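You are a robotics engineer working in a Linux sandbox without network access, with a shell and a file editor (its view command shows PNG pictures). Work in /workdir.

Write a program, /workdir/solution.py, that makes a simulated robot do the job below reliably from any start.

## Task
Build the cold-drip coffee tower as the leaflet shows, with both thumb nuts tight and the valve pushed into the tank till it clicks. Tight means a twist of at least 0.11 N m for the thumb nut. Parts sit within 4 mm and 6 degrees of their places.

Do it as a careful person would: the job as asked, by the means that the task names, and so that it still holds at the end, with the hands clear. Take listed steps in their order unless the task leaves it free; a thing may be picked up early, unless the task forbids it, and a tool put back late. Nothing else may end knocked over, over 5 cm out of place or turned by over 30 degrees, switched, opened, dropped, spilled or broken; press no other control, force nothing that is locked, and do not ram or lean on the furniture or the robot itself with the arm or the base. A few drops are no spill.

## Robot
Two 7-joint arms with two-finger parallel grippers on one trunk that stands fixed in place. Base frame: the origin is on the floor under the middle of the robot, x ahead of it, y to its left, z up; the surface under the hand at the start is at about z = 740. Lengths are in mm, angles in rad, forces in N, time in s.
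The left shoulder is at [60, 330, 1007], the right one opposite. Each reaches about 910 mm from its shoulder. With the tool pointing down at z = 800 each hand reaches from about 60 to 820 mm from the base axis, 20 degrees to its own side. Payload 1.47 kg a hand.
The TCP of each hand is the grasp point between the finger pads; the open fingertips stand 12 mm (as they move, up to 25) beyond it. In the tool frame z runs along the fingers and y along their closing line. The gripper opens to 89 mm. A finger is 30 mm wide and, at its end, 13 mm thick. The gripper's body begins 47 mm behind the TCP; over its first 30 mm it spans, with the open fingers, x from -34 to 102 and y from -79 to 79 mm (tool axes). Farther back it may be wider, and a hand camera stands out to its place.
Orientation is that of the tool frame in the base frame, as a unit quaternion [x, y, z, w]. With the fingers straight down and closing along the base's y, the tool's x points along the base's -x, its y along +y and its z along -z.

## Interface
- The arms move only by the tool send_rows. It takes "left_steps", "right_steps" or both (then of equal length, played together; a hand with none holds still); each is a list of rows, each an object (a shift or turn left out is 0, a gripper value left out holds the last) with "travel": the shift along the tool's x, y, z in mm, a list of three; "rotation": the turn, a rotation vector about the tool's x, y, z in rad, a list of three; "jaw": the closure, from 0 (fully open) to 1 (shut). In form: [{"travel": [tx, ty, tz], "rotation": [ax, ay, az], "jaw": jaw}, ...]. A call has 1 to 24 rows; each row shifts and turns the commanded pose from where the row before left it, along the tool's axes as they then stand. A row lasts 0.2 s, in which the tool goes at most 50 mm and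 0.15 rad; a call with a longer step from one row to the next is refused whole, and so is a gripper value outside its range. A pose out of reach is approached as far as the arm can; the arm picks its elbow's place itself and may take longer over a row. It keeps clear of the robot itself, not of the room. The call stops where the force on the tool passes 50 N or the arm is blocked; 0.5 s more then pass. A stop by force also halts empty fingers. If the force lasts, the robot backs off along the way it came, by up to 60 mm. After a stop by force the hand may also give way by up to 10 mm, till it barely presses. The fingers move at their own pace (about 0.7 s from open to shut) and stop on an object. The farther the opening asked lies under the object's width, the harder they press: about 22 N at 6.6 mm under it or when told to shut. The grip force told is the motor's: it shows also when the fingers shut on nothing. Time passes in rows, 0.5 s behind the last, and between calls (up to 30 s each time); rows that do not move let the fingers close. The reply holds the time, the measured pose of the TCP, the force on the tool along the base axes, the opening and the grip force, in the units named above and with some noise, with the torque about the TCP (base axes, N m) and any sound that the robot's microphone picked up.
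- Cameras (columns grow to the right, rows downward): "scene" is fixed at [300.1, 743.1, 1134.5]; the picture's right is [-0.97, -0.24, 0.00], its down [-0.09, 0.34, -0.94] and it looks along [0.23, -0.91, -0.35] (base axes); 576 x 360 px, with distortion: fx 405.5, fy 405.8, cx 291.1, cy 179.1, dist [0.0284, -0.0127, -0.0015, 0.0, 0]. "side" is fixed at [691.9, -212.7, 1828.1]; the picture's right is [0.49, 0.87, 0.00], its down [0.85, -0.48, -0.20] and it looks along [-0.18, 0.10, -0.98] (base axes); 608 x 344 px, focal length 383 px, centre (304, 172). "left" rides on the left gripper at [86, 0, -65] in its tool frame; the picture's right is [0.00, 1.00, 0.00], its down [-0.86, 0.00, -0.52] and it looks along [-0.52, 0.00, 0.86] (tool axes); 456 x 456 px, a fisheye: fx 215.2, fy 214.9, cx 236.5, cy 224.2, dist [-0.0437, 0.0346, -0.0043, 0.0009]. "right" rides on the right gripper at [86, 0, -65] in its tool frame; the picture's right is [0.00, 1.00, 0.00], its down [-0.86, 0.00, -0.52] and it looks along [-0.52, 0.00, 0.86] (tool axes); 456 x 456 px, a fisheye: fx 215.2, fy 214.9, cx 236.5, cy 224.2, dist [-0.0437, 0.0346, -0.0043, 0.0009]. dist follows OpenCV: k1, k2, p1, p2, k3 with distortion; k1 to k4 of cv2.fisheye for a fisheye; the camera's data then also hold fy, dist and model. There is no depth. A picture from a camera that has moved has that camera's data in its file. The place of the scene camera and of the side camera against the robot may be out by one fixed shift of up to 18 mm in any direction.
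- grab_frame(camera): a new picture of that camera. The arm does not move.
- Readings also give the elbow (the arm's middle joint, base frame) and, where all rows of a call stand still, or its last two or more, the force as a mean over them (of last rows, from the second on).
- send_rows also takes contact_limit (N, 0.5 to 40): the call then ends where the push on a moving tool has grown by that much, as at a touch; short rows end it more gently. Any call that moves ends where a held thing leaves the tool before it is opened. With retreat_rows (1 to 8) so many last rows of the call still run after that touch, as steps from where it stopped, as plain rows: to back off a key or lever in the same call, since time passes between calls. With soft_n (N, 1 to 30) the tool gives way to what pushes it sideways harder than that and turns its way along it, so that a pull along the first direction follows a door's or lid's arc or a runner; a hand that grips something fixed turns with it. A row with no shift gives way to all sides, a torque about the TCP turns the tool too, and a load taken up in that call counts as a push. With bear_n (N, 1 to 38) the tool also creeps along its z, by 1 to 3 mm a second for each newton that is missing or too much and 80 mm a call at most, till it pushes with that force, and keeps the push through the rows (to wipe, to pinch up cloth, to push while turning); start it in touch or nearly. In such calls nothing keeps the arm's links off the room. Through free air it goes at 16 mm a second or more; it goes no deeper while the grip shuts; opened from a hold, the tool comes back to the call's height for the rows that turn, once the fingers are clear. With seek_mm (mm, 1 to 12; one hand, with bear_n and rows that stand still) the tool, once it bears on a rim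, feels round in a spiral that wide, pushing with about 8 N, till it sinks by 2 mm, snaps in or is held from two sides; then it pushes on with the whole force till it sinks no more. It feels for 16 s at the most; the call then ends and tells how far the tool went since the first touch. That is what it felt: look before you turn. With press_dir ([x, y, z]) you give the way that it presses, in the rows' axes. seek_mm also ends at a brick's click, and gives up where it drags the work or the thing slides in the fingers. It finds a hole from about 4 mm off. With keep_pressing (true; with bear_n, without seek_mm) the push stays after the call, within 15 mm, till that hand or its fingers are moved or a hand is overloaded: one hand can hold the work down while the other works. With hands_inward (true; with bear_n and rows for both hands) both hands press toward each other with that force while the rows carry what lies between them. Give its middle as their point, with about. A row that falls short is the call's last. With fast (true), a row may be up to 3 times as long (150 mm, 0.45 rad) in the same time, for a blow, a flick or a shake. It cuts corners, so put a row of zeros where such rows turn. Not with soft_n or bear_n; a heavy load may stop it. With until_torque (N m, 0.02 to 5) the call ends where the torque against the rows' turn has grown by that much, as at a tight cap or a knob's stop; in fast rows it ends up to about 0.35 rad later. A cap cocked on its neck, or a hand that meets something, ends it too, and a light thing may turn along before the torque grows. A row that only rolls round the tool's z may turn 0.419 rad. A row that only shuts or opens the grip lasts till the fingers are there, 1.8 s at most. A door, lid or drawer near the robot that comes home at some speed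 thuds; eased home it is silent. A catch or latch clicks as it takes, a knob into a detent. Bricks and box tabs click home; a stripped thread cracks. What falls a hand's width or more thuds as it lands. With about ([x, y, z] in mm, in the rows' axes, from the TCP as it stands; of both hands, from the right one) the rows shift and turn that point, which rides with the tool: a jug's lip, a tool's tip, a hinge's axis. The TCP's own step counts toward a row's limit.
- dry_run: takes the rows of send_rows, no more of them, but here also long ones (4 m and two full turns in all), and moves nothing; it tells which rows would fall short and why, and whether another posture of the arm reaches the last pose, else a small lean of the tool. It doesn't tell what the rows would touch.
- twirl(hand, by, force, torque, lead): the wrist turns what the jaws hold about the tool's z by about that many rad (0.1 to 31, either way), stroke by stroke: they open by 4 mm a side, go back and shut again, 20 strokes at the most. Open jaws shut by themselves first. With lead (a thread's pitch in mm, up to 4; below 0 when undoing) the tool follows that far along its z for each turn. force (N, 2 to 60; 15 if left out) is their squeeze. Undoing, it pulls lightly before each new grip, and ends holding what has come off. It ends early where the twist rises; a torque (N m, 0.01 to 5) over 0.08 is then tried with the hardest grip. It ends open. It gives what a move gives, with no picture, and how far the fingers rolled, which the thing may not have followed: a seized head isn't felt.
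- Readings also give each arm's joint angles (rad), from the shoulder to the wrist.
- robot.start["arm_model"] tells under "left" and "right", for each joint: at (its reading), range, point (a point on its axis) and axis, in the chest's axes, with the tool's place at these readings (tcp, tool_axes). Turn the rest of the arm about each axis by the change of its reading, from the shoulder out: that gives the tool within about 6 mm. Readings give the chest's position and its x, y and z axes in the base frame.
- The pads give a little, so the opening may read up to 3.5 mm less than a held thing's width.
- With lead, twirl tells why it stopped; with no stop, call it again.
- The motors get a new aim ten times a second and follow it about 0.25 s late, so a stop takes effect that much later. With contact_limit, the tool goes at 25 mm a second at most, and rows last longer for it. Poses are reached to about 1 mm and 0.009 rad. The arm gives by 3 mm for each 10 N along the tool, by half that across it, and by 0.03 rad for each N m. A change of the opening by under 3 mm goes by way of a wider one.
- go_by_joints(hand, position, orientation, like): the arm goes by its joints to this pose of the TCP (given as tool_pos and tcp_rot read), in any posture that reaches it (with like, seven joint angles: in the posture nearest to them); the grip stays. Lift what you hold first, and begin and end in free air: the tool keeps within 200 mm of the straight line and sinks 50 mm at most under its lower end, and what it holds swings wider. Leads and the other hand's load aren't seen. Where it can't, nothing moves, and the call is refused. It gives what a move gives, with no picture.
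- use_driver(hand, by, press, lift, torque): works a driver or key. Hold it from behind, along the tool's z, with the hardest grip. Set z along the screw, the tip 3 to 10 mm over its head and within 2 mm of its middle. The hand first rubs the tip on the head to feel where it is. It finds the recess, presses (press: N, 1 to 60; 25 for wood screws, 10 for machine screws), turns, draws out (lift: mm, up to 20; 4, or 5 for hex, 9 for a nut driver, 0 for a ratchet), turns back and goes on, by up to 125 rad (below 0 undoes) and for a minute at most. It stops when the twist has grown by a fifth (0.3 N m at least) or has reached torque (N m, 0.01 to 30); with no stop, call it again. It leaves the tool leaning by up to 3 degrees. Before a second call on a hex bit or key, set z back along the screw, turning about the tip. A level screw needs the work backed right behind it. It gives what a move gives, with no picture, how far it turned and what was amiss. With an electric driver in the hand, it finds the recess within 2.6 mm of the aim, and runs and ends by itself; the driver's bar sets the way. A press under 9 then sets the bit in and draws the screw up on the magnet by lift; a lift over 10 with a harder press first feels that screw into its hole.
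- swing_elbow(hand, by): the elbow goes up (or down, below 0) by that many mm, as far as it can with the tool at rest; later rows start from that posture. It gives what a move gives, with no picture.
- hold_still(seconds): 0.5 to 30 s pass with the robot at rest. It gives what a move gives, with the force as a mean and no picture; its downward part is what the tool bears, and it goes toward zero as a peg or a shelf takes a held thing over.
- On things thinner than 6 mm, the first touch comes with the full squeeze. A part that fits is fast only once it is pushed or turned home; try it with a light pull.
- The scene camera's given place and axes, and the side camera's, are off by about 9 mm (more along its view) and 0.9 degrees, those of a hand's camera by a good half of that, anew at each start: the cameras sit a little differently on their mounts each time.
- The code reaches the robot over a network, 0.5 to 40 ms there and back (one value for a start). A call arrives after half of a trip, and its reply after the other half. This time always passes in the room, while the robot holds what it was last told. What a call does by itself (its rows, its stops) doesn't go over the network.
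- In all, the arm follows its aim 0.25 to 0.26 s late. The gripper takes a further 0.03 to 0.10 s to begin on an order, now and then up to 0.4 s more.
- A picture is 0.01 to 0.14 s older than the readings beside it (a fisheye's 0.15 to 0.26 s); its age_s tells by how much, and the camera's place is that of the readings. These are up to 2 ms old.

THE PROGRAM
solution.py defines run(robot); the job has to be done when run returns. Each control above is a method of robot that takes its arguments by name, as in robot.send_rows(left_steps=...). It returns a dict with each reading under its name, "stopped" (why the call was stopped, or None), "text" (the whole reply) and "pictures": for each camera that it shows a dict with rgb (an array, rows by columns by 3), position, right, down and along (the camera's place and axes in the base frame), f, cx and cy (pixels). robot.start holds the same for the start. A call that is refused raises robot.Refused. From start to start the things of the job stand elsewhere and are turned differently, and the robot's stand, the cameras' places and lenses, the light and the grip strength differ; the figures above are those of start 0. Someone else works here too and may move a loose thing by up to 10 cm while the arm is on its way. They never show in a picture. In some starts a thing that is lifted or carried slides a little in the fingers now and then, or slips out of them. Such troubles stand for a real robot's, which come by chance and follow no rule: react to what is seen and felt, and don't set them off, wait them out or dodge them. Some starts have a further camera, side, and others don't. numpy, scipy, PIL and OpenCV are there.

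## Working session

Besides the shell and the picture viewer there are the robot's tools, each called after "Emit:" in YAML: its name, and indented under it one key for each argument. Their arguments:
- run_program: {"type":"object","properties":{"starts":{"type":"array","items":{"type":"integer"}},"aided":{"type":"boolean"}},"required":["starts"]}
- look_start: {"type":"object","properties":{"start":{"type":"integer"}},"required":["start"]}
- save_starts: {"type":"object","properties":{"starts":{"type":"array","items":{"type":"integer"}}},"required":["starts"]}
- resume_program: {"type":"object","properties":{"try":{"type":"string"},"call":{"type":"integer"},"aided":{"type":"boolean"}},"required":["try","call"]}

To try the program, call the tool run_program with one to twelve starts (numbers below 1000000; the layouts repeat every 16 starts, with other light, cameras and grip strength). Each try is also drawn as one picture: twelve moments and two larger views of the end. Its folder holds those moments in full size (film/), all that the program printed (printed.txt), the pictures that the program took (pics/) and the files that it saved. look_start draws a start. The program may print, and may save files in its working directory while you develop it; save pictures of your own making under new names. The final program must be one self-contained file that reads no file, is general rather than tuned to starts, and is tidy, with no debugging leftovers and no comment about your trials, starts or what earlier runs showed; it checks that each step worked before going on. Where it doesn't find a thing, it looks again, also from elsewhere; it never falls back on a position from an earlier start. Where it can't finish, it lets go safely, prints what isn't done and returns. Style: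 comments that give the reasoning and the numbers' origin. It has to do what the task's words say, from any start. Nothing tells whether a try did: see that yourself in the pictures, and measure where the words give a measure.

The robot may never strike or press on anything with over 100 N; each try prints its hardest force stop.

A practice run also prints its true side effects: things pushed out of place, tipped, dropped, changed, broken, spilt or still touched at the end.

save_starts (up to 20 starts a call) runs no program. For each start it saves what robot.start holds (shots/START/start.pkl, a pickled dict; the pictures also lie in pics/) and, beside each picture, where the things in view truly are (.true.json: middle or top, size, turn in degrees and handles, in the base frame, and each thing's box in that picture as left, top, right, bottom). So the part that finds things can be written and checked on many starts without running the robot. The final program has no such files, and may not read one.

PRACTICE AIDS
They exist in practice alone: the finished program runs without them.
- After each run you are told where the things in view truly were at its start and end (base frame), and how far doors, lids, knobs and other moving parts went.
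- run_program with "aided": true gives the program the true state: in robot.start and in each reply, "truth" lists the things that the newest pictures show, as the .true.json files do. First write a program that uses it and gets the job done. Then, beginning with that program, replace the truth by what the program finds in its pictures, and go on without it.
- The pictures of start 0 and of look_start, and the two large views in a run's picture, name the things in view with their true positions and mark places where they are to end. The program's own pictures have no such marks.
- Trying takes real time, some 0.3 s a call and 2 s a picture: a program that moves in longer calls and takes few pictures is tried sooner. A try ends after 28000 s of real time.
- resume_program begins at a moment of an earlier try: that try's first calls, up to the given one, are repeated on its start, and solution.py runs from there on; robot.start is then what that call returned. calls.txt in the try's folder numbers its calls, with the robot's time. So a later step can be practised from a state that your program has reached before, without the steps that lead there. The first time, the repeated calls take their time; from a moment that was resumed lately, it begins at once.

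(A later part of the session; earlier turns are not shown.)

```bash
cd /workdir; cat dev/lab.py; cat dev/cam.py; cat dev/ba.py; cat dev/t4.py; cat dev/truth.py; cat solution.py
```

```text
"dev helpers for aided experiments"
import pickle,time
exec(open('/workdir/src/10_geometry.py').read()); exec(open('/workdir/src/30_arm.py').read())
np.set_printoptions(precision=2,suppress=True,linewidth=150)
class Lab:
    def __init__(s,robot):
        s.r=robot; s.rd=dict(robot.start); s.n=0; s.t0=time.time()
        s.L=Arm(robot,'left',s.rd) if 'arm_model' in robot.start else None; s.R=Arm(robot,'right',s.rd)
    def truth(s,name,i=0):
        return [t for t in s.rd['truth'] if t['name']==name][i]
    def go(s,a,T,show=False):
        q,ok=a.solve(T[None])
        if not ok[0]: print('NO IK',T[:3,3]); return False
        q0=a.joints; n=max(1,int(np.ceil(np.abs(q[0]-q0)[:6].max()/0.9)))
        for i in range(1,n+1):
            r=a.go(q0+(q[0]-q0)*i/n)
        if show or r['stopped'] or np.abs(a.joints-q[0]).max()>.1: print('go',r['stopped'],q[0],a.joints,a.tool[:3,3]-T[:3,3])
        return True
    def say(s,a,tag,r=None):
        extra=[l for l in (r or {}).get('text','').split('\n') if not l.startswith(('left','right','chest','time_s'))]
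        print(tag,'t',s.rd['time_s'],'p',a.tool[:3,3],'e',a.tool[:3,3]-a.aim[:3,3],'F',a.read('force'),'T',a.read('torque'),'gap',a.gap,a.read('grasp_force'),extra)
    def snap(s,a,name):
        r=s.r.grab_frame(camera=a.side); s.rd['truth']=r.get('truth')
        r['readings']={k:v for k,v in s.rd.items() if k.startswith(('left_','right_'))}
        pickle.dump(r,open(f'snap_{s.n:03d}_{name}.pkl','wb')); s.n+=1
def tool(p,yaw=0,tilt=0):
    "tilt>0: points away from the camera side (camera underneath)"
    return pose(p)@spin(math.radians(yaw))@pitch(-math.radians(tilt))@TOOL_DOWN
def look(target,az,tilt,d,top=False):
    T=tool((0,0,0),az,tilt-31.16) if not top else tool((0,0,0),az+180,-tilt-31.16)
    c=np.array(target,float)-d*(T[:3,:3]@[-.5174,0,.8557])
    return shifted(T,c-T[:3,:3]@[86,0,-65])
import numpy as np, cv2, json, pickle
def project(c,P):
    P=np.asarray(P,float); d=P-np.asarray(c['position'],float)
    x=d@np.asarray(c['right']); y=d@np.asarray(c['down']); z=d@np.asarray(c['along'])
    k=c.get('dist'); fy=c.get('fy',c['f'])
    if c.get('model')=='fisheye':
        r=np.hypot(x,y)+1e-9; th=np.arctan2(r,z); t2=th*th
        s=th*(1+t2*(k[0]+t2*(k[1]+t2*(k[2]+t2*k[3]))))/r
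        u,v=x*s,y*s
    else:
        u,v=x/z,y/z
        if k is not None:
            r2=u*u+v*v; g=1+r2*(k[0]+r2*(k[1]+r2*k[4]))
            u,v=u*g+2*k[2]*u*v+k[3]*(r2+2*u*u), v*g+k[2]*(r2+2*v*v)+2*k[3]*u*v
    return np.stack([c['cx']+c['f']*u,c['cy']+fy*v],-1)
def load(prefix):
    c=json.load(open(prefix+'.json')); c['rgb']=cv2.imread(prefix+'.png')[...,::-1].copy(); return c
def plane_view(c,origin,ex,ey,w,h,s):
    X,Y=np.meshgrid(np.arange(w)/s,np.arange(h)/s)
    P=np.asarray(origin,float)+X[...,None]*np.asarray(ex,float)+Y[...,None]*np.asarray(ey,float)
    uv=project(c,P).astype(np.float32)
    return cv2.remap(c['rgb'],uv[...,0],uv[...,1],cv2.INTER_CUBIC)
def look_view(c,target,half,size=400,up=(0,0,1)):
    "a pinhole view from the camera's place, centred at target, half = half width in mm at the target"
    a=np.asarray(target,float)-np.asarray(c['position']); a/=np.linalg.norm(a)
    r=np.cross(a,up); 
    if np.linalg.norm(r)<1e-2: r=np.array([0,-1.,0])
    r/=np.linalg.norm(r); d=np.cross(a,r)
    return plane_view(c,np.asarray(target)-half*r-half*d,r,d,size,size,size/2/half)
def save(n,rgb,gain=1.0): cv2.imwrite('/workdir/view/'+n+'.png',np.clip(rgb[...,::-1]*gain,0,255).astype(np.uint8))
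import sys,glob; sys.path.insert(0,'/workdir/dev')
from cam import *
from scipy.spatial.transform import Rotation as Rot
from scipy.optimize import least_squares
np.set_printoptions(precision=3,suppress=True,linewidth=150)
def rays(c,uv):
    k=c['dist']; x=(uv[:,0]-c['cx'])/c['f']; y=(uv[:,1]-c['cy'])/c['fy']; rd=np.hypot(x,y)+1e-9; th=rd.copy()
    for _ in range(8):
        t2=th*th; th=rd/(1+t2*(k[0]+t2*(k[1]+t2*(k[2]+t2*k[3]))))
    return np.c_[x/rd*np.sin(th),y/rd*np.sin(th),np.cos(th)]
def axes(c):
    A=np.array([c['right'],c['down'],c['along']],float).T
    return Rot.from_matrix(A).as_matrix()
def calib(cs,extra=False):
    sift=cv2.SIFT_create(contrastThreshold=0.015)
    mask=np.zeros((456,456),np.uint8); cv2.circle(mask,(236,224),225,255,-1)
    med=np.median([cv2.cvtColor(c['rgb'],cv2.COLOR_RGB2GRAY) for c in cs],0)
    mask[380:]=0; mask[cv2.dilate((med<40).astype(np.uint8),np.ones((13,13)))>0]=0
    F=[]
    for c in cs:
        g=cv2.resize(cv2.cvtColor(c['rgb'],cv2.COLOR_RGB2GRAY),None,fx=2,fy=2,interpolation=cv2.INTER_CUBIC)
        k,d=sift.detectAndCompute(g,cv2.resize(mask,None,fx=2,fy=2))
        uv=(np.array([p.pt for p in k])-.25+.5)/2-.5
        F.append((uv,d))
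    M=[]
    for i in range(len(cs)):
        for j in range(i):
            b=np.array(cs[i]['position'])-cs[j]['position']
            if np.linalg.norm(b)<30: continue
            for m,n in cv2.BFMatcher().knnMatch(F[i][1],F[j][1],k=2):
                if m.distance<.7*n.distance: M.append((i,j,*F[i][0][m.queryIdx],*F[j][0][m.trainIdx]))
    M=np.array(M); I=M[:,0].astype(int);J=M[:,1].astype(int)
    A=np.array([axes(c) for c in cs]);P=np.array([c['position'] for c in cs])
    def res(x):
        c=dict(cs[0])
        if len(x)>6: c['f']*=1+x[6]; c['fy']*=1+x[6]; c['cx']+=x[7]; c['cy']+=x[8]
        R=A@Rot.from_rotvec(x[3:6]/200).as_matrix(); C=P+A@x[:3]
        a=np.einsum('nij,nj->ni',R[I],rays(c,M[:,2:4])); b=np.einsum('nij,nj->ni',R[J],rays(c,M[:,4:6])); t=C[I]-C[J]
        return 215*np.sum(np.cross(a,b)*t,1)/np.sqrt(np.sum(np.cross(a,t)**2,1)+np.sum(np.cross(b,t)**2,1))
    x=np.zeros(9 if extra else 6)
    for fs in (3,1,.3):
        r=least_squares(res,x,loss='cauchy',f_scale=fs); x=r.x
    e=res(x); ok=abs(e)<1
    print(len(M),ok.sum(),'rms',e[ok].std().round(3),x,'sd',np.sqrt(np.diag(np.linalg.inv(r.jac.T@r.jac)))*.3)
    return x
def fixed(c,x):
    c=dict(c); A=axes(c); R=A@Rot.from_rotvec(x[3:6]/200).as_matrix()
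    c['position']=np.array(c['position'])+A@x[:3]; c['right'],c['down'],c['along']=R.T; return c
if __name__=='__main__':
    out={}
    for h in ('right','left'):
        cs={f.split('snap_')[1][:-4]:r['pictures'][h] for f in sorted(glob.glob(sys.argv[1]+'/snap_*.pkl')) for r in [pickle.load(open(f,'rb'))] if h in r['pictures']}
        if not cs: continue
        x=calib(list(cs.values())); calib(list(cs.values()),True)
        out.update({k:fixed(c,x) for k,c in cs.items()})
    pickle.dump(out,open(sys.argv[1]+'/cal.pkl','wb'))
import sys,glob; sys.path.insert(0,'/workdir/dev')
from cam import *
cs=pickle.load(open('runs/003_start0/cal.pkl','rb'))
def vert(c,xy,z0,z1,half,s,er=None):
    a=np.r_[xy,0]-c['position']; a[2]=0; a/=np.linalg.norm(a); r=np.cross(a,[0,0,1]) if er is None else np.array(er,float)
    im=plane_view(c,np.r_[xy,z1]-half*r,r,[0,0,-1],int(2*half*s),int((z1-z0)*s),s)
    im=np.clip(im*1.5,0,255).astype(np.uint8)
    for z in range(int(z0)//10*10+10,int(z1),10):
        y=int((z1-z)*s); cv2.line(im,(0,y),(10,y),(0,0,255),1); cv2.putText(im,str(z),(11,y+4),0,.4,(0,0,255),1)
    for u in range(-(half//10)*10,half,10):
        x=int((u+half)*s); cv2.line(im,(x,0),(x,10),(0,0,255),1); cv2.putText(im,str(u),(x-8,22),0,.4,(0,0,255),1)
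    return im
def top(c,xy,z,hx,hy,s):
    im=plane_view(c,np.r_[xy[0]+hx,xy[1]+hy,z],[0,-1,0],[-1,0,0],int(2*hy*s),int(2*hx*s),s)
    im=np.clip(im*1.4,0,255).astype(np.uint8)
    for u in range(-(hy//10)*10,hy,10):
        x=int((u+hy)*s); cv2.line(im,(x,0),(x,10),(0,0,255),1); cv2.putText(im,str(u),(x-8,22),0,.35,(0,0,255),1)
    for u in range(-(hx//10)*10,hx,10):
        y=int((u+hx)*s); cv2.line(im,(0,y),(10,y),(0,0,255),1); cv2.putText(im,str(u),(11,y+4),0,.35,(0,0,255),1)
    return im
def pad(ims,ax):
    n=max(i.shape[1-ax] for i in ims)
    return np.concatenate([np.pad(i,[(0,n-i.shape[0] if ax==1 else 0),(0,n-i.shape[1] if ax==0 else 0),(0,0)]) for i in ims],ax)
if __name__=='__main__':
  save('a',pad([pad([vert(cs['001_rodtop'],[528,-194],850,1000,25,6),vert(cs['002_standlow'],[528,-130],730,880,95,6,[0,-1,0])],1),
    pad([top(cs['024_oak'],[537,128],771,42,95,4),top(cs['025_black'],[632,121],771,42,95,4)],1)],0))
  save('b',pad([pad([vert(cs['004_carafe'],[456,-346],725,845,40,5),vert(cs['010_chamber'],[672,-462],730,835,40,6),vert(cs['012_valve'],[585,-445],740,880,20,5),vert(cs['002_standlow'],[647,-181],730,850,40,5)],1),
    pad([vert(cs['008_filter'],[604,-542],720,790,25,7),vert(cs['006_spreader'],[481,-555],720,785,30,7),vert(cs['016_lid'],[384,279],720,790,40,6),vert(cs['018_nut'],[491,249],730,785,20,8)],1)],0))
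import json,glob,pickle
def truth(s):
    out={}
    for f in sorted(glob.glob(f'/workdir/shots/{s}/pics/*.true.json')):
        for t in json.load(open(f))['things']:
            out[(t['name'],tuple(t['centre']))]=t
    return sorted(out.values(),key=lambda t:t['name'])
if __name__=='__main__':
  for s in range(16):
    d=pickle.load(open(f'/workdir/shots/{s}/start.pkl','rb'))
    print('== start',s,list(d['pictures']),d['left_tool_pos'],d['right_tool_pos'],d['chest position'], d['pictures']['scene']['position'])
    for t in truth(s): print('  ',t['name'],t['centre'],t['size'],t['yaw'],t['tilt'],t['foot_top_z'],{k:v for k,v in t.items() if k not in('name','centre','size','yaw','tilt','foot_top_z','box')})
exec(open('/workdir/dev/lab.py').read())
def run(robot):
    b=Lab(robot); L,R=b.L,b.R
    pos={t['name']:np.array([*t['centre'][:2],t['foot_top_z'][0]]) for t in robot.start['truth']}
    nuts=[np.array([*t['centre'][:2],t['foot_top_z'][0]]) for t in robot.start['truth'] if t['name']=='thumb nut']
    S=pos['drip stand']; sy=b.truth('drip stand')['yaw']; u=np.array([math.cos(math.radians(sy)),math.sin(math.radians(sy)),0])
    def fine(a,T):
        for i in range(3):
            e=T[:3,3]-a.tool[:3,3]; w=turn_between(a.tool,T)
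            if np.linalg.norm(e)<.5: break
            n=shifted(a.aim,e); n[:3,:3]=pose(turn=w)[:3,:3]@n[:3,:3]; a.line(n)
    def near(name,p):
        ts=[t for t in b.rd['truth'] if t['name']==name]
        return min(ts,key=lambda t:np.linalg.norm(np.array(t['centre'])-p))
    def put(a,name,p,h,gap,width,yaw,goal,enter,yaw2,off=0,release=True,over=2):
        p=p+[0,0,h+finger_tip(width)]
        T=tool(p,yaw)@pose([off,0,0]); hi=1130 if name not in('drip valve',) else 1190
        b.go(a,shifted(T,[0,0,1040-p[2]])); a.open_to(gap)
        a.line(shifted(T,[0,0,60])); fine(a,shifted(T,[0,0,60])); b.snap(a,name.split()[0]+'_pre')
        r=a.line(shifted(a.aim,[0,0,-60]),contact_limit=4)
        r=a.open_to(0); b.say(a,name+' grip',r)
        a.line(shifted(T,[0,0,hi-p[2]-40]))
        G=tool([*goal[:2],hi],yaw2)@pose([off,0,0])
        b.go(a,G); b.snap(a,name.split()[0]+'_own')
        t=near(name,a.tool[:3,3]); d=a.tool[:3,3]-[*t['centre'][:2],t['foot_top_z'][0]]; print('  hold',d,t['yaw'],t['tilt'])
        G=tool(np.array([*goal[:2],enter+8])+d,yaw2); a.line(G); fine(a,G); b.snap(a,name.split()[0]+'_hover')
        r=a.line(shifted(a.aim,[0,0,goal[2]-enter-8-over]),step=3,contact_limit=4); b.say(a,'  put',r); print('  foot at',a.tool[2,3]-d[2]-740)
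        b.snap(a,name.split()[0]+'_in')
        if release: leave(a,name,gap)
    def leave(a,name,gap):
        r=a.open_to(gap); b.say(a,'  open',r); a.line(shifted(a.aim,[0,0,1130-a.aim[2,3]])); b.snap(a,name.split()[0]+'_after')
        t=near(name,S+[0,0,200]); print('  now',t['centre'],np.array(t['foot_top_z'])-740,t['yaw'],t['tilt'],b.truth('drip stand')['centre'],b.truth('drip stand')['yaw'])
    def park(a): b.go(a,tool([380,330 if a is L else -330,1130],60 if a is L else -60))
    Z=lambda z:S+[0,0,z]
    park(L)
    put(R,'small carafe',pos['small carafe'],48,72,56,-60,Z(22),770,sy-45)
    park(R)
    put(L,'oak shelf',pos['oak shelf'],-2,75,58,90,Z(135),988,sy+180,16)
    park(L)
    put(R,'grounds chamber',pos['grounds chamber'],46,55,39,-60,Z(110),886,sy-90)
    put(R,'filter disc',pos['filter disc'],23,30,12,-60,Z(160),920,sy-90,over=0)
    put(R,'drip spreader',pos['drip spreader'],7,58,42,-60,Z(173),920,sy-90)
    park(R)
    put(L,'black shelf',pos['black shelf'],-4,75,58,90,Z(225),988,sy+180)
    for n,s in zip(nuts,(1,-1)):
        put(L,'thumb nut',n,4,40,25,90,Z(236)+s*66*u,988,90,release=False)
        for i in range(4):
            r=L.call('twirl',hand='left',by=12,torque=0.16,lead=1.5); L.aim=L.tool; b.say(L,'  twirl',r)
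            t=near('thumb nut',L.tool[:3,3]); print('  ',t)
            if t['foot_top_z'][0]<976.6: break
        leave(L,'thumb nut',45)
    park(L)
    put(R,'water tank',pos['water tank'],68,75,58,-90,Z(209),976,sy-90)
    put(R,'drip valve',pos['drip valve'],100,30,12,-60,Z(220),1046,sy-90,release=False)
    for f in (5,10,15,20):
        r=R.call('send_rows',right_steps=[{}]*5,bear_n=f); R.aim=R.tool; b.say(R,f'  bear {f}',r); print('  ',near('drip valve',S))
        if 'click' in r['text']: break
    leave(R,'drip valve',40); park(R)
    put(L,'tank lid',pos['tank lid'],7,75,58,90,Z(299),1095,90)
    park(L)
    print('real',time.time()-b.t0)
```

View /workdir/start0/pics/000_scene.png

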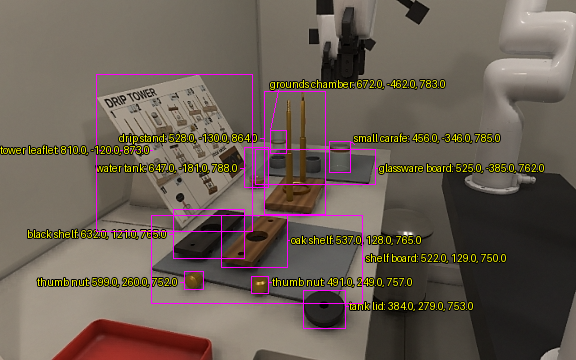

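```bash
cd /workdir; ls runs/007_start25 runs/007_start25/film runs/007_start25/pics | head -150; cat runs/007_start25/printed.txt | cut -c1-260; ls view
```

```text
runs/007_start25:
calls.txt
film
film.png
pics
printed.txt
snap_000_small_pre.pkl
snap_001_small_own.pkl
snap_002_small_hover.pkl
snap_003_small_in.pkl
snap_004_small_after.pkl
snap_005_oak_pre.pkl
snap_006_oak_own.pkl
snap_007_oak_hover.pkl
snap_008_oak_in.pkl
snap_009_oak_after.pkl
snap_010_grounds_pre.pkl
snap_011_grounds_own.pkl
snap_012_grounds_hover.pkl
snap_013_grounds_in.pkl
snap_014_grounds_after.pkl
snap_015_filter_pre.pkl
snap_016_filter_own.pkl
snap_017_filter_hover.pkl
snap_018_filter_in.pkl
snap_019_filter_after.pkl
snap_020_drip_pre.pkl
snap_021_drip_own.pkl
snap_022_drip_hover.pkl
snap_023_drip_in.pkl
snap_024_drip_after.pkl
snap_025_black_pre.pkl
snap_026_black_own.pkl
snap_027_black_hover.pkl
snap_028_black_in.pkl
snap_029_black_after.pkl
snap_030_thumb_pre.pkl
snap_031_thumb_own.pkl
snap_032_thumb_hover.pkl
snap_033_thumb_in.pkl
snap_034_thumb_after.pkl
snap_035_thumb_pre.pkl
snap_036_thumb_own.pkl
snap_037_thumb_hover.pkl
snap_038_thumb_in.pkl
snap_039_thumb_after.pkl
snap_040_water_pre.pkl
snap_041_water_own.pkl
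snap_042_water_hover.pkl
snap_043_water_in.pkl
snap_044_water_after.pkl
snap_045_drip_pre.pkl
snap_046_drip_own.pkl
snap_047_drip_hover.pkl
snap_048_drip_in.pkl
snap_049_drip_after.pkl
snap_050_tank_pre.pkl
snap_051_tank_own.pkl
snap_052_tank_hover.pkl
snap_053_tank_in.pkl
snap_054_tank_after.pkl
solution.py

runs/007_start25/film:
00_0s.png
01_17s.png
02_40s.png
03_62s.png
04_89s.png
05_108s.png
06_136s.png
07_161s.png
08_218s.png
09_293s.png
10_423s.png
11_478s.png

runs/007_start25/pics:
000_left.json
000_left.png
000_right.json
000_right.png
000_scene.json
000_scene.png
000_side.json
000_side.png
008_right.json
008_right.png
015_right.json
015_right.png
021_right.json
021_right.png
023_right.json
023_right.png
027_right.json
027_right.png
036_left.json
036_left.png
041_left.json
041_left.png
047_left.json
047_left.png
049_left.json
049_left.png
053_left.json
053_left.png
064_right.json
064_right.png
070_right.json
070_right.png
073_right.json
073_right.png
076_right.json
076_right.png
080_right.json
080_right.png
090_right.json
090_right.png
097_right.json
097_right.png
102_right.json
102_right.png
104_right.json
104_right.png
108_right.json
108_right.png
116_right.json
116_right.png
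122_right.json
122_right.png
128_right.json
128_right.png
130_right.json
130_right.png
133_right.json
133_right.png
141_left.json
141_left.png
147_left.json
147_left.png
152_left.json
152_left.png
154_left.json
154_left.png
157_left.json
157_left.png
166_left.json
166_left.png
171_left.json
171_left.png
small carafe grip t 12.5 p [ 433.  -314.9  818.3] e [ 0.3   0.6  -0.29] F [-1.1, -0.5, 2.7] T [0.02, -0.02, 0.01] gap 56.0 27.5 []
  hold [-0.5  0.8 70.5] 50.0 0
  put t 24.9 p [508.6 -63.1 832.5] e [0. 0. 0.] F [-0.2, 0.0, 0.6] T [-0.04, -0.02, -0.04] gap 56.0 27.9 ["stopped in row 6 (right hand): the force on the tool changed by as much as was asked; the commanded pose now lies on the row's line, as far along as the 
  foot at 22.0
  open t 25.9 p [508.5 -63.1 832.5] e [-0.1  0.   0. ] F [0.5, -0.3, -0.1] T [-0.01, 0.0, 0.0] gap 72.1 0.1 []
  now [509.0, -64.0, 799.0] [22. 97.] 51.0 0 [508.0, -64.0, 864.0] 8.0
oak shelf grip t 41.6 p [589.2 128.2 779.9] e [-0.6  -0.8   1.14] F [0.2, -0.4, 0.8] T [0.02, 0.04, 0.03] gap 58.1 27.5 []
NO IK [ 523.84  -61.77 1130.  ]
  hold [ -0.3 -16.9  19.3] -90.0 0
  put t 52.6 p [ 508.1  -80.5 1007.8] e [0. 0. 0.] F [0.7, 0.3, 0.5] T [0.08, -0.06, 0.03] gap 58.1 28.1 ["stopped in row 5 (left hand): the force on the tool changed by as much as was asked; the commanded pose now lies on the row's line, as far along as the t
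  foot at 248.5
  open t 53.6 p [ 507.6  -79.4 1007.8] e [-0.5  1.1  0. ] F [0.1, 1.0, 0.4] T [0.01, 0.02, 0.03] gap 75.4 0.2 ['heard: thud']
  now [528.0, -160.0, 745.0] [ 0. 11.] -1.0 180 [508.0, -64.0, 864.0] 8.0
grounds chamber grip t 72.3 p [ 663.4 -243.3  811.3] e [ 0.1  -1.3   1.56] F [0.5, 0.2, 0.3] T [0.01, 0.0, -0.02] gap 38.9 27.9 []
  hold [-0.1 -1.9 72.3] 154.0 1
  put t 83.1 p [508.5 -66.9 920.3] e [ 0.1 -0.1 -0.2] F [0.6, 0.1, -0.5] T [0.01, -0.01, -0.01] gap 38.9 28.2 []
  foot at 108.0
  open t 88.7 p [508.1 -66.5 918.1] e [-0.3  0.3 -2.4] F [-1.9, 0.4, -7.1] T [0.0, -0.04, 0.0] gap 49.6 0.0 []
  now [502.0, -60.0, 839.0] [ 61. 137.] 161.0 5 [503.0, -62.0, 867.0] 11.0
filter disc grip t 105.2 p [ 448.9 -564.   786.5] e [-0.3  -0.4  -0.08] F [0.5, -0.1, -0.2] T [0.0, 0.03, 0.02] gap 12.0 27.5 []
  hold [ 0.6  0.6 46.8] 103.0 0
  put t 117.1 p [507.8 -64.  946. ] e [-0.5 -0.4 -0.4] F [1.2, 0.2, 0.1] T [0.01, -0.03, 0.0] gap 12.0 28.0 []
  foot at 159.20000000000005
  open t 118.1 p [507.7 -64.  946. ] e [-0.6 -0.4 -0.4] F [-1.2, 0.9, 0.1] T [0.02, 0.0, -0.02] gap 30.5 0.0 []
  now [493.0, -47.0, 872.0] [104. 160.] 103.0 43 [503.0, -62.0, 867.0] 11.0
go None [-0.25  0.04  0.01  1.78 -0.    1.32 -2.34] [-0.    0.04 -0.24  1.78  0.01  1.32 -2.34] [-0.2  0.4 -0.1]
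drip spreader grip t 133.1 p [ 537.9 -448.3  779.4] e [-0.1  -0.4  -0.05] F [0.6, 0.3, -0.4] T [-0.01, 0.02, 0.03] gap 41.6 27.7 []
  hold [ 0.3 -0.5 31.9] 2.0 0
  put t 145.5 p [507.4 -66.  943.1] e [-0.9  0.1 -0.1] F [0.7, 0.4, 0.2] T [0.01, -0.02, -0.01] gap 41.6 28.1 []
  foot at 171.19999999999993
  open t 146.5 p [507.4 -66.  943.2] e [-0.9  0.1 -0. ] F [-0.6, 0.5, 0.1] T [0.01, 0.0, 0.0] gap 57.7 0.1 []
  now [506.0, -63.0, 883.0] [122. 163.] 1.0 26 [503.0, -62.0, 867.0] 11.0
NO IK [ 685.  145. 1040.]
black shelf grip t 162.4 p [685.  144.2 776.8] e [-0.2  -1.2  -0.96] F [0.3, -0.5, 1.0] T [0.04, 0.05, -0.04] gap 58.1 28.1 []
  hold [ 0.7  0.6 17.4] 8.0 0
  put t 172.8 p [ 509.1  -63.3 1008.3] e [0. 0. 0.] F [-0.5, 0.5, -0.2] T [0.02, -0.07, -0.01] gap 58.1 27.4 ["stopped in row 5 (left hand): the force on the tool changed by as much as was asked; the commanded pose now lies on the row's line, as far along as t
  foot at 250.89999999999986
  open t 173.8 p [ 509.1  -63.2 1008.3] e [0.  0.1 0. ] F [-0.1, 1.4, -0.5] T [-0.02, -0.04, 0.01] gap 75.1 0.0 ['heard: thud']
  now [562.0, -204.0, 778.0] [ 0. 75.] 19.0 68 [503.0, -62.0, 867.0] 11.0
thumb nut grip t 188.3 p [426.2 159.9 776.4] e [-0.6   0.5   0.16] F [1.3, 0.4, 1.6] T [-0.01, -0.01, 0.01] gap 24.8 28.0 []
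NO IK [ 573.36  -54.81 1130.  ]
  hold [-0.4 -0.4 27.8] 84.0 1
  put t 199.3 p [ 573.2  -55.6 1003. ] e [0.17 0.46 0.1 ] F [-0.2, 0.3, -0.4] T [0.02, 0.02, 0.0] gap 24.8 27.8 []
  foot at 235.20000000000005
  twirl t 218.4 p [575.9 -51.2 999.7] e [0. 0. 0.] F [0.8, 0.5, 0.1] T [-0.14, 0.07, 0.01] gap 5.8 27.7 ['fingers rolled: 1.92', 'strokes: 2', 'stopped: the grip shut on nothing']
   {'name': 'thumb nut', 'centre': [485.0, -11.0, 749.0], 'size': [25.0, 25.0, 18.0], 'yaw': 93.0, 'tilt': 0, 'foot_top_z': [740.0, 758.0]}
  open t 219.9 p [575.8 -51.  999.7] e [-0.1  0.2  0. ] F [0.3, -0.5, 0.5] T [0.02, -0.01, -0.01] gap 44.9 0.0 []
  now [485.0, -11.0, 749.0] [ 0. 18.] 93.0 0 [509.0, -70.0, 867.0] 10.0
thumb nut grip t 233.9 p [484.6 184.6 777. ] e [-0.3   0.    0.56] F [-0.7, 0.5, -0.1] T [0.03, 0.02, -0.02] gap 24.8 27.9 []
  hold [ 0.4  0.4 29.9] 40.0 1
  put t 244.9 p [ 441.9  -72.1 1014.5] e [0. 0. 0.] F [-0.8, -0.1, -0.2] T [-0.02, 0.0, 0.04] gap 24.2 27.6 ["stopped in row 5 (left hand): the force on the tool changed by as much as was asked; the commanded pose now lies on the row's line, as far along as th
  foot at 244.5999999999999
  twirl t 293.5 p [ 435.7  -68.5 1013.7] e [0. 0. 0.] F [0.1, 0.5, -0.1] T [-0.01, -0.01, -0.02] gap 37.1 0.1 ['fingers rolled: 12.008', 'strokes: 6']
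   {'name': 'thumb nut', 'centre': [432.0, -67.0, 989.0], 'size': [25.0, 25.0, 18.0], 'yaw': 89.0, 'tilt': 0, 'foot_top_z': [980.0, 998.0]}
  twirl t 333.1 p [ 431.9  -66.1 1012.7] e [0. 0. 0.] F [0.5, 0.3, -0.6] T [0.02, 0.01, 0.01] gap 38.0 0.1 ['fingers rolled: 12.008', 'strokes: 5']
   {'name': 'thumb nut', 'centre': [432.0, -66.0, 987.0], 'size': [25.0, 25.0, 18.0], 'yaw': 121.0, 'tilt': 0, 'foot_top_z': [978.0, 996.0]}
  twirl t 381.5 p [ 430.9  -66.5 1009.9] e [0. 0. 0.] F [0.6, -0.1, -0.9] T [0.02, 0.0, 0.0] gap 38.0 0.0 ['fingers rolled: 12.008', 'strokes: 5']
   {'name': 'thumb nut', 'centre': [431.0, -67.0, 985.0], 'size': [25.0, 25.0, 18.0], 'yaw': 155.0, 'tilt': 0, 'foot_top_z': [976.0, 994.0]}
  open t 382.5 p [ 430.9  -66.5 1009.9] e [0. 0. 0.] F [0.3, 0.0, -0.3] T [0.0, -0.02, 0.02] gap 45.2 0.0 []
  now [431.0, -67.0, 985.0] [236. 254.] 155.0 0 [497.0, -67.0, 864.0] -1.0
water tank grip t 397.1 p [ 568.5 -181.   877.8] e [0.1 0.1 0.2] F [0.7, -1.4, 0.4] T [0.2, 0.02, -0.03] gap 0.0 22.0 []
  hold [-69.9 176.8 401. ] 144.0 78
  put t 407.3 p [ 480.     1.6 1183.7] e [-1.4  2.8  0. ] F [0.0, -0.4, 0.1] T [-0.03, -0.01, -0.01] gap 0.0 22.0 []
  foot at 42.700000000000045
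  open t 408.7 p [ 480.1    1.5 1183.6] e [-1.3  2.7 -0.1] F [-0.4, 0.6, -0.7] T [-0.01, -0.01, -0.01] gap 75.3 0.1 []
  now [578.0, -241.0, 772.0] [-11.  76.] 144.0 78 [497.0, -67.0, 864.0] -1.0
drip valve grip t 420.6 p [ 635.2 -444.   872.9] e [ 0.    1.4  -0.18] F [-0.9, -1.2, 0.2] T [0.03, -0.03, -0.01] gap 11.8 27.3 []
go None [ 0.52  0.29  0.02  1.02 -0.01  1.83 -1.17] [ 0.45  0.29  0.13  1.02 -0.04  1.83 -1.15] [-0.4  0.6 -0.5]
  hold [ -0.4   0.6 124.5] -111.0 0
  put t 435.8 p [ 507.8  -63.6 1082.4] e [ 0.2 -0.3  0.3] F [1.1, 0.0, -0.3] T [0.02, -0.01, -0.02] gap 11.8 27.9 []
  foot at 217.9000000000001
  bear 5 t 437.4 p [ 508.2  -63.5 1070.9] e [0. 0. 0.] F [-0.6, 0.9, 0.2] T [-0.01, -0.02, -0.01] gap 11.8 28.1 []
   {'name': 'drip valve', 'centre': [508.0, -64.0, 1008.0], 'size': [12.0, 12.0, 123.0], 'yaw': -111.0, 'tilt': 0, 'foot_top_z': [946.0, 1069.0]}
  bear 10 t 438.9 p [ 508.4  -63.3 1049.3] e [0. 0. 0.] F [0.0, -0.3, -0.1] T [-0.01, 0.0, -0.04] gap 11.8 27.6 []
   {'name': 'drip valve', 'centre': [509.0, -64.0, 986.0], 'size': [12.0, 12.0, 123.0], 'yaw': -111.0, 'tilt': 0, 'foot_top_z': [924.0, 1047.0]}
  bear 15 t 440.4 p [ 508.5  -63.4 1019.2] e [0. 0. 0.] F [0.0, 1.3, -0.4] T [0.01, 0.03, -0.02] gap 11.8 27.6 []
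   {'name': 'drip valve', 'centre': [509.0, -64.0, 956.0], 'size': [12.0, 12.0, 123.0], 'yaw': -111.0, 'tilt': 0, 'foot_top_z': [894.0, 1017.0]}
  bear 20 t 442.0 p [508.7 -64.2 990.5] e [0. 0. 0.] F [0.3, 0.2, 2.2] T [-0.03, -0.01, 0.0] gap 11.8 28.4 []
   {'name': 'drip valve', 'centre': [509.0, -65.0, 927.0], 'size': [12.0, 12.0, 123.0], 'yaw': -111.0, 'tilt': 0, 'foot_top_z': [866.0, 989.0]}
  open t 442.9 p [508.5 -64.3 989.4] e [-0.2 -0.1 -1.1] F [-0.6, 0.1, -0.1] T [0.02, 0.04, 0.01] gap 39.8 0.1 []
  now [508.0, -66.0, 928.0] [126. 249.] -113.0 1 [497.0, -67.0, 864.0] -1.0
tank lid grip t 458.2 p [486.4 304.4 768.2] e [-1.    0.5   0.64] F [-0.4, -0.1, 0.3] T [0.02, -0.02, 0.04] gap 58.1 27.5 []
  hold [ 0.   0.8 28.1] 21.0 0
  put t 471.8 p [ 509.3  -63.4 1065.4] e [0.  0.2 0.1] F [0.6, 0.2, -0.7] T [0.0, -0.04, 0.01] gap 58.1 27.7 []
  foot at 297.3000000000002
  open t 473.0 p [ 509.3  -63.4 1065.5] e [0.  0.2 0.2] F [0.4, 0.3, 0.6] T [0.01, 0.0, 0.0] gap 74.9 0.0 []
  now [436.0, -225.0, 750.0] [-1. 22.] 85.0 5 [497.0, -67.0, 864.0] -1.0
real 433.2906651496887
a.png
all_scene.png
all_side.png
b.png
leaf.png
scene.png
side.png
```

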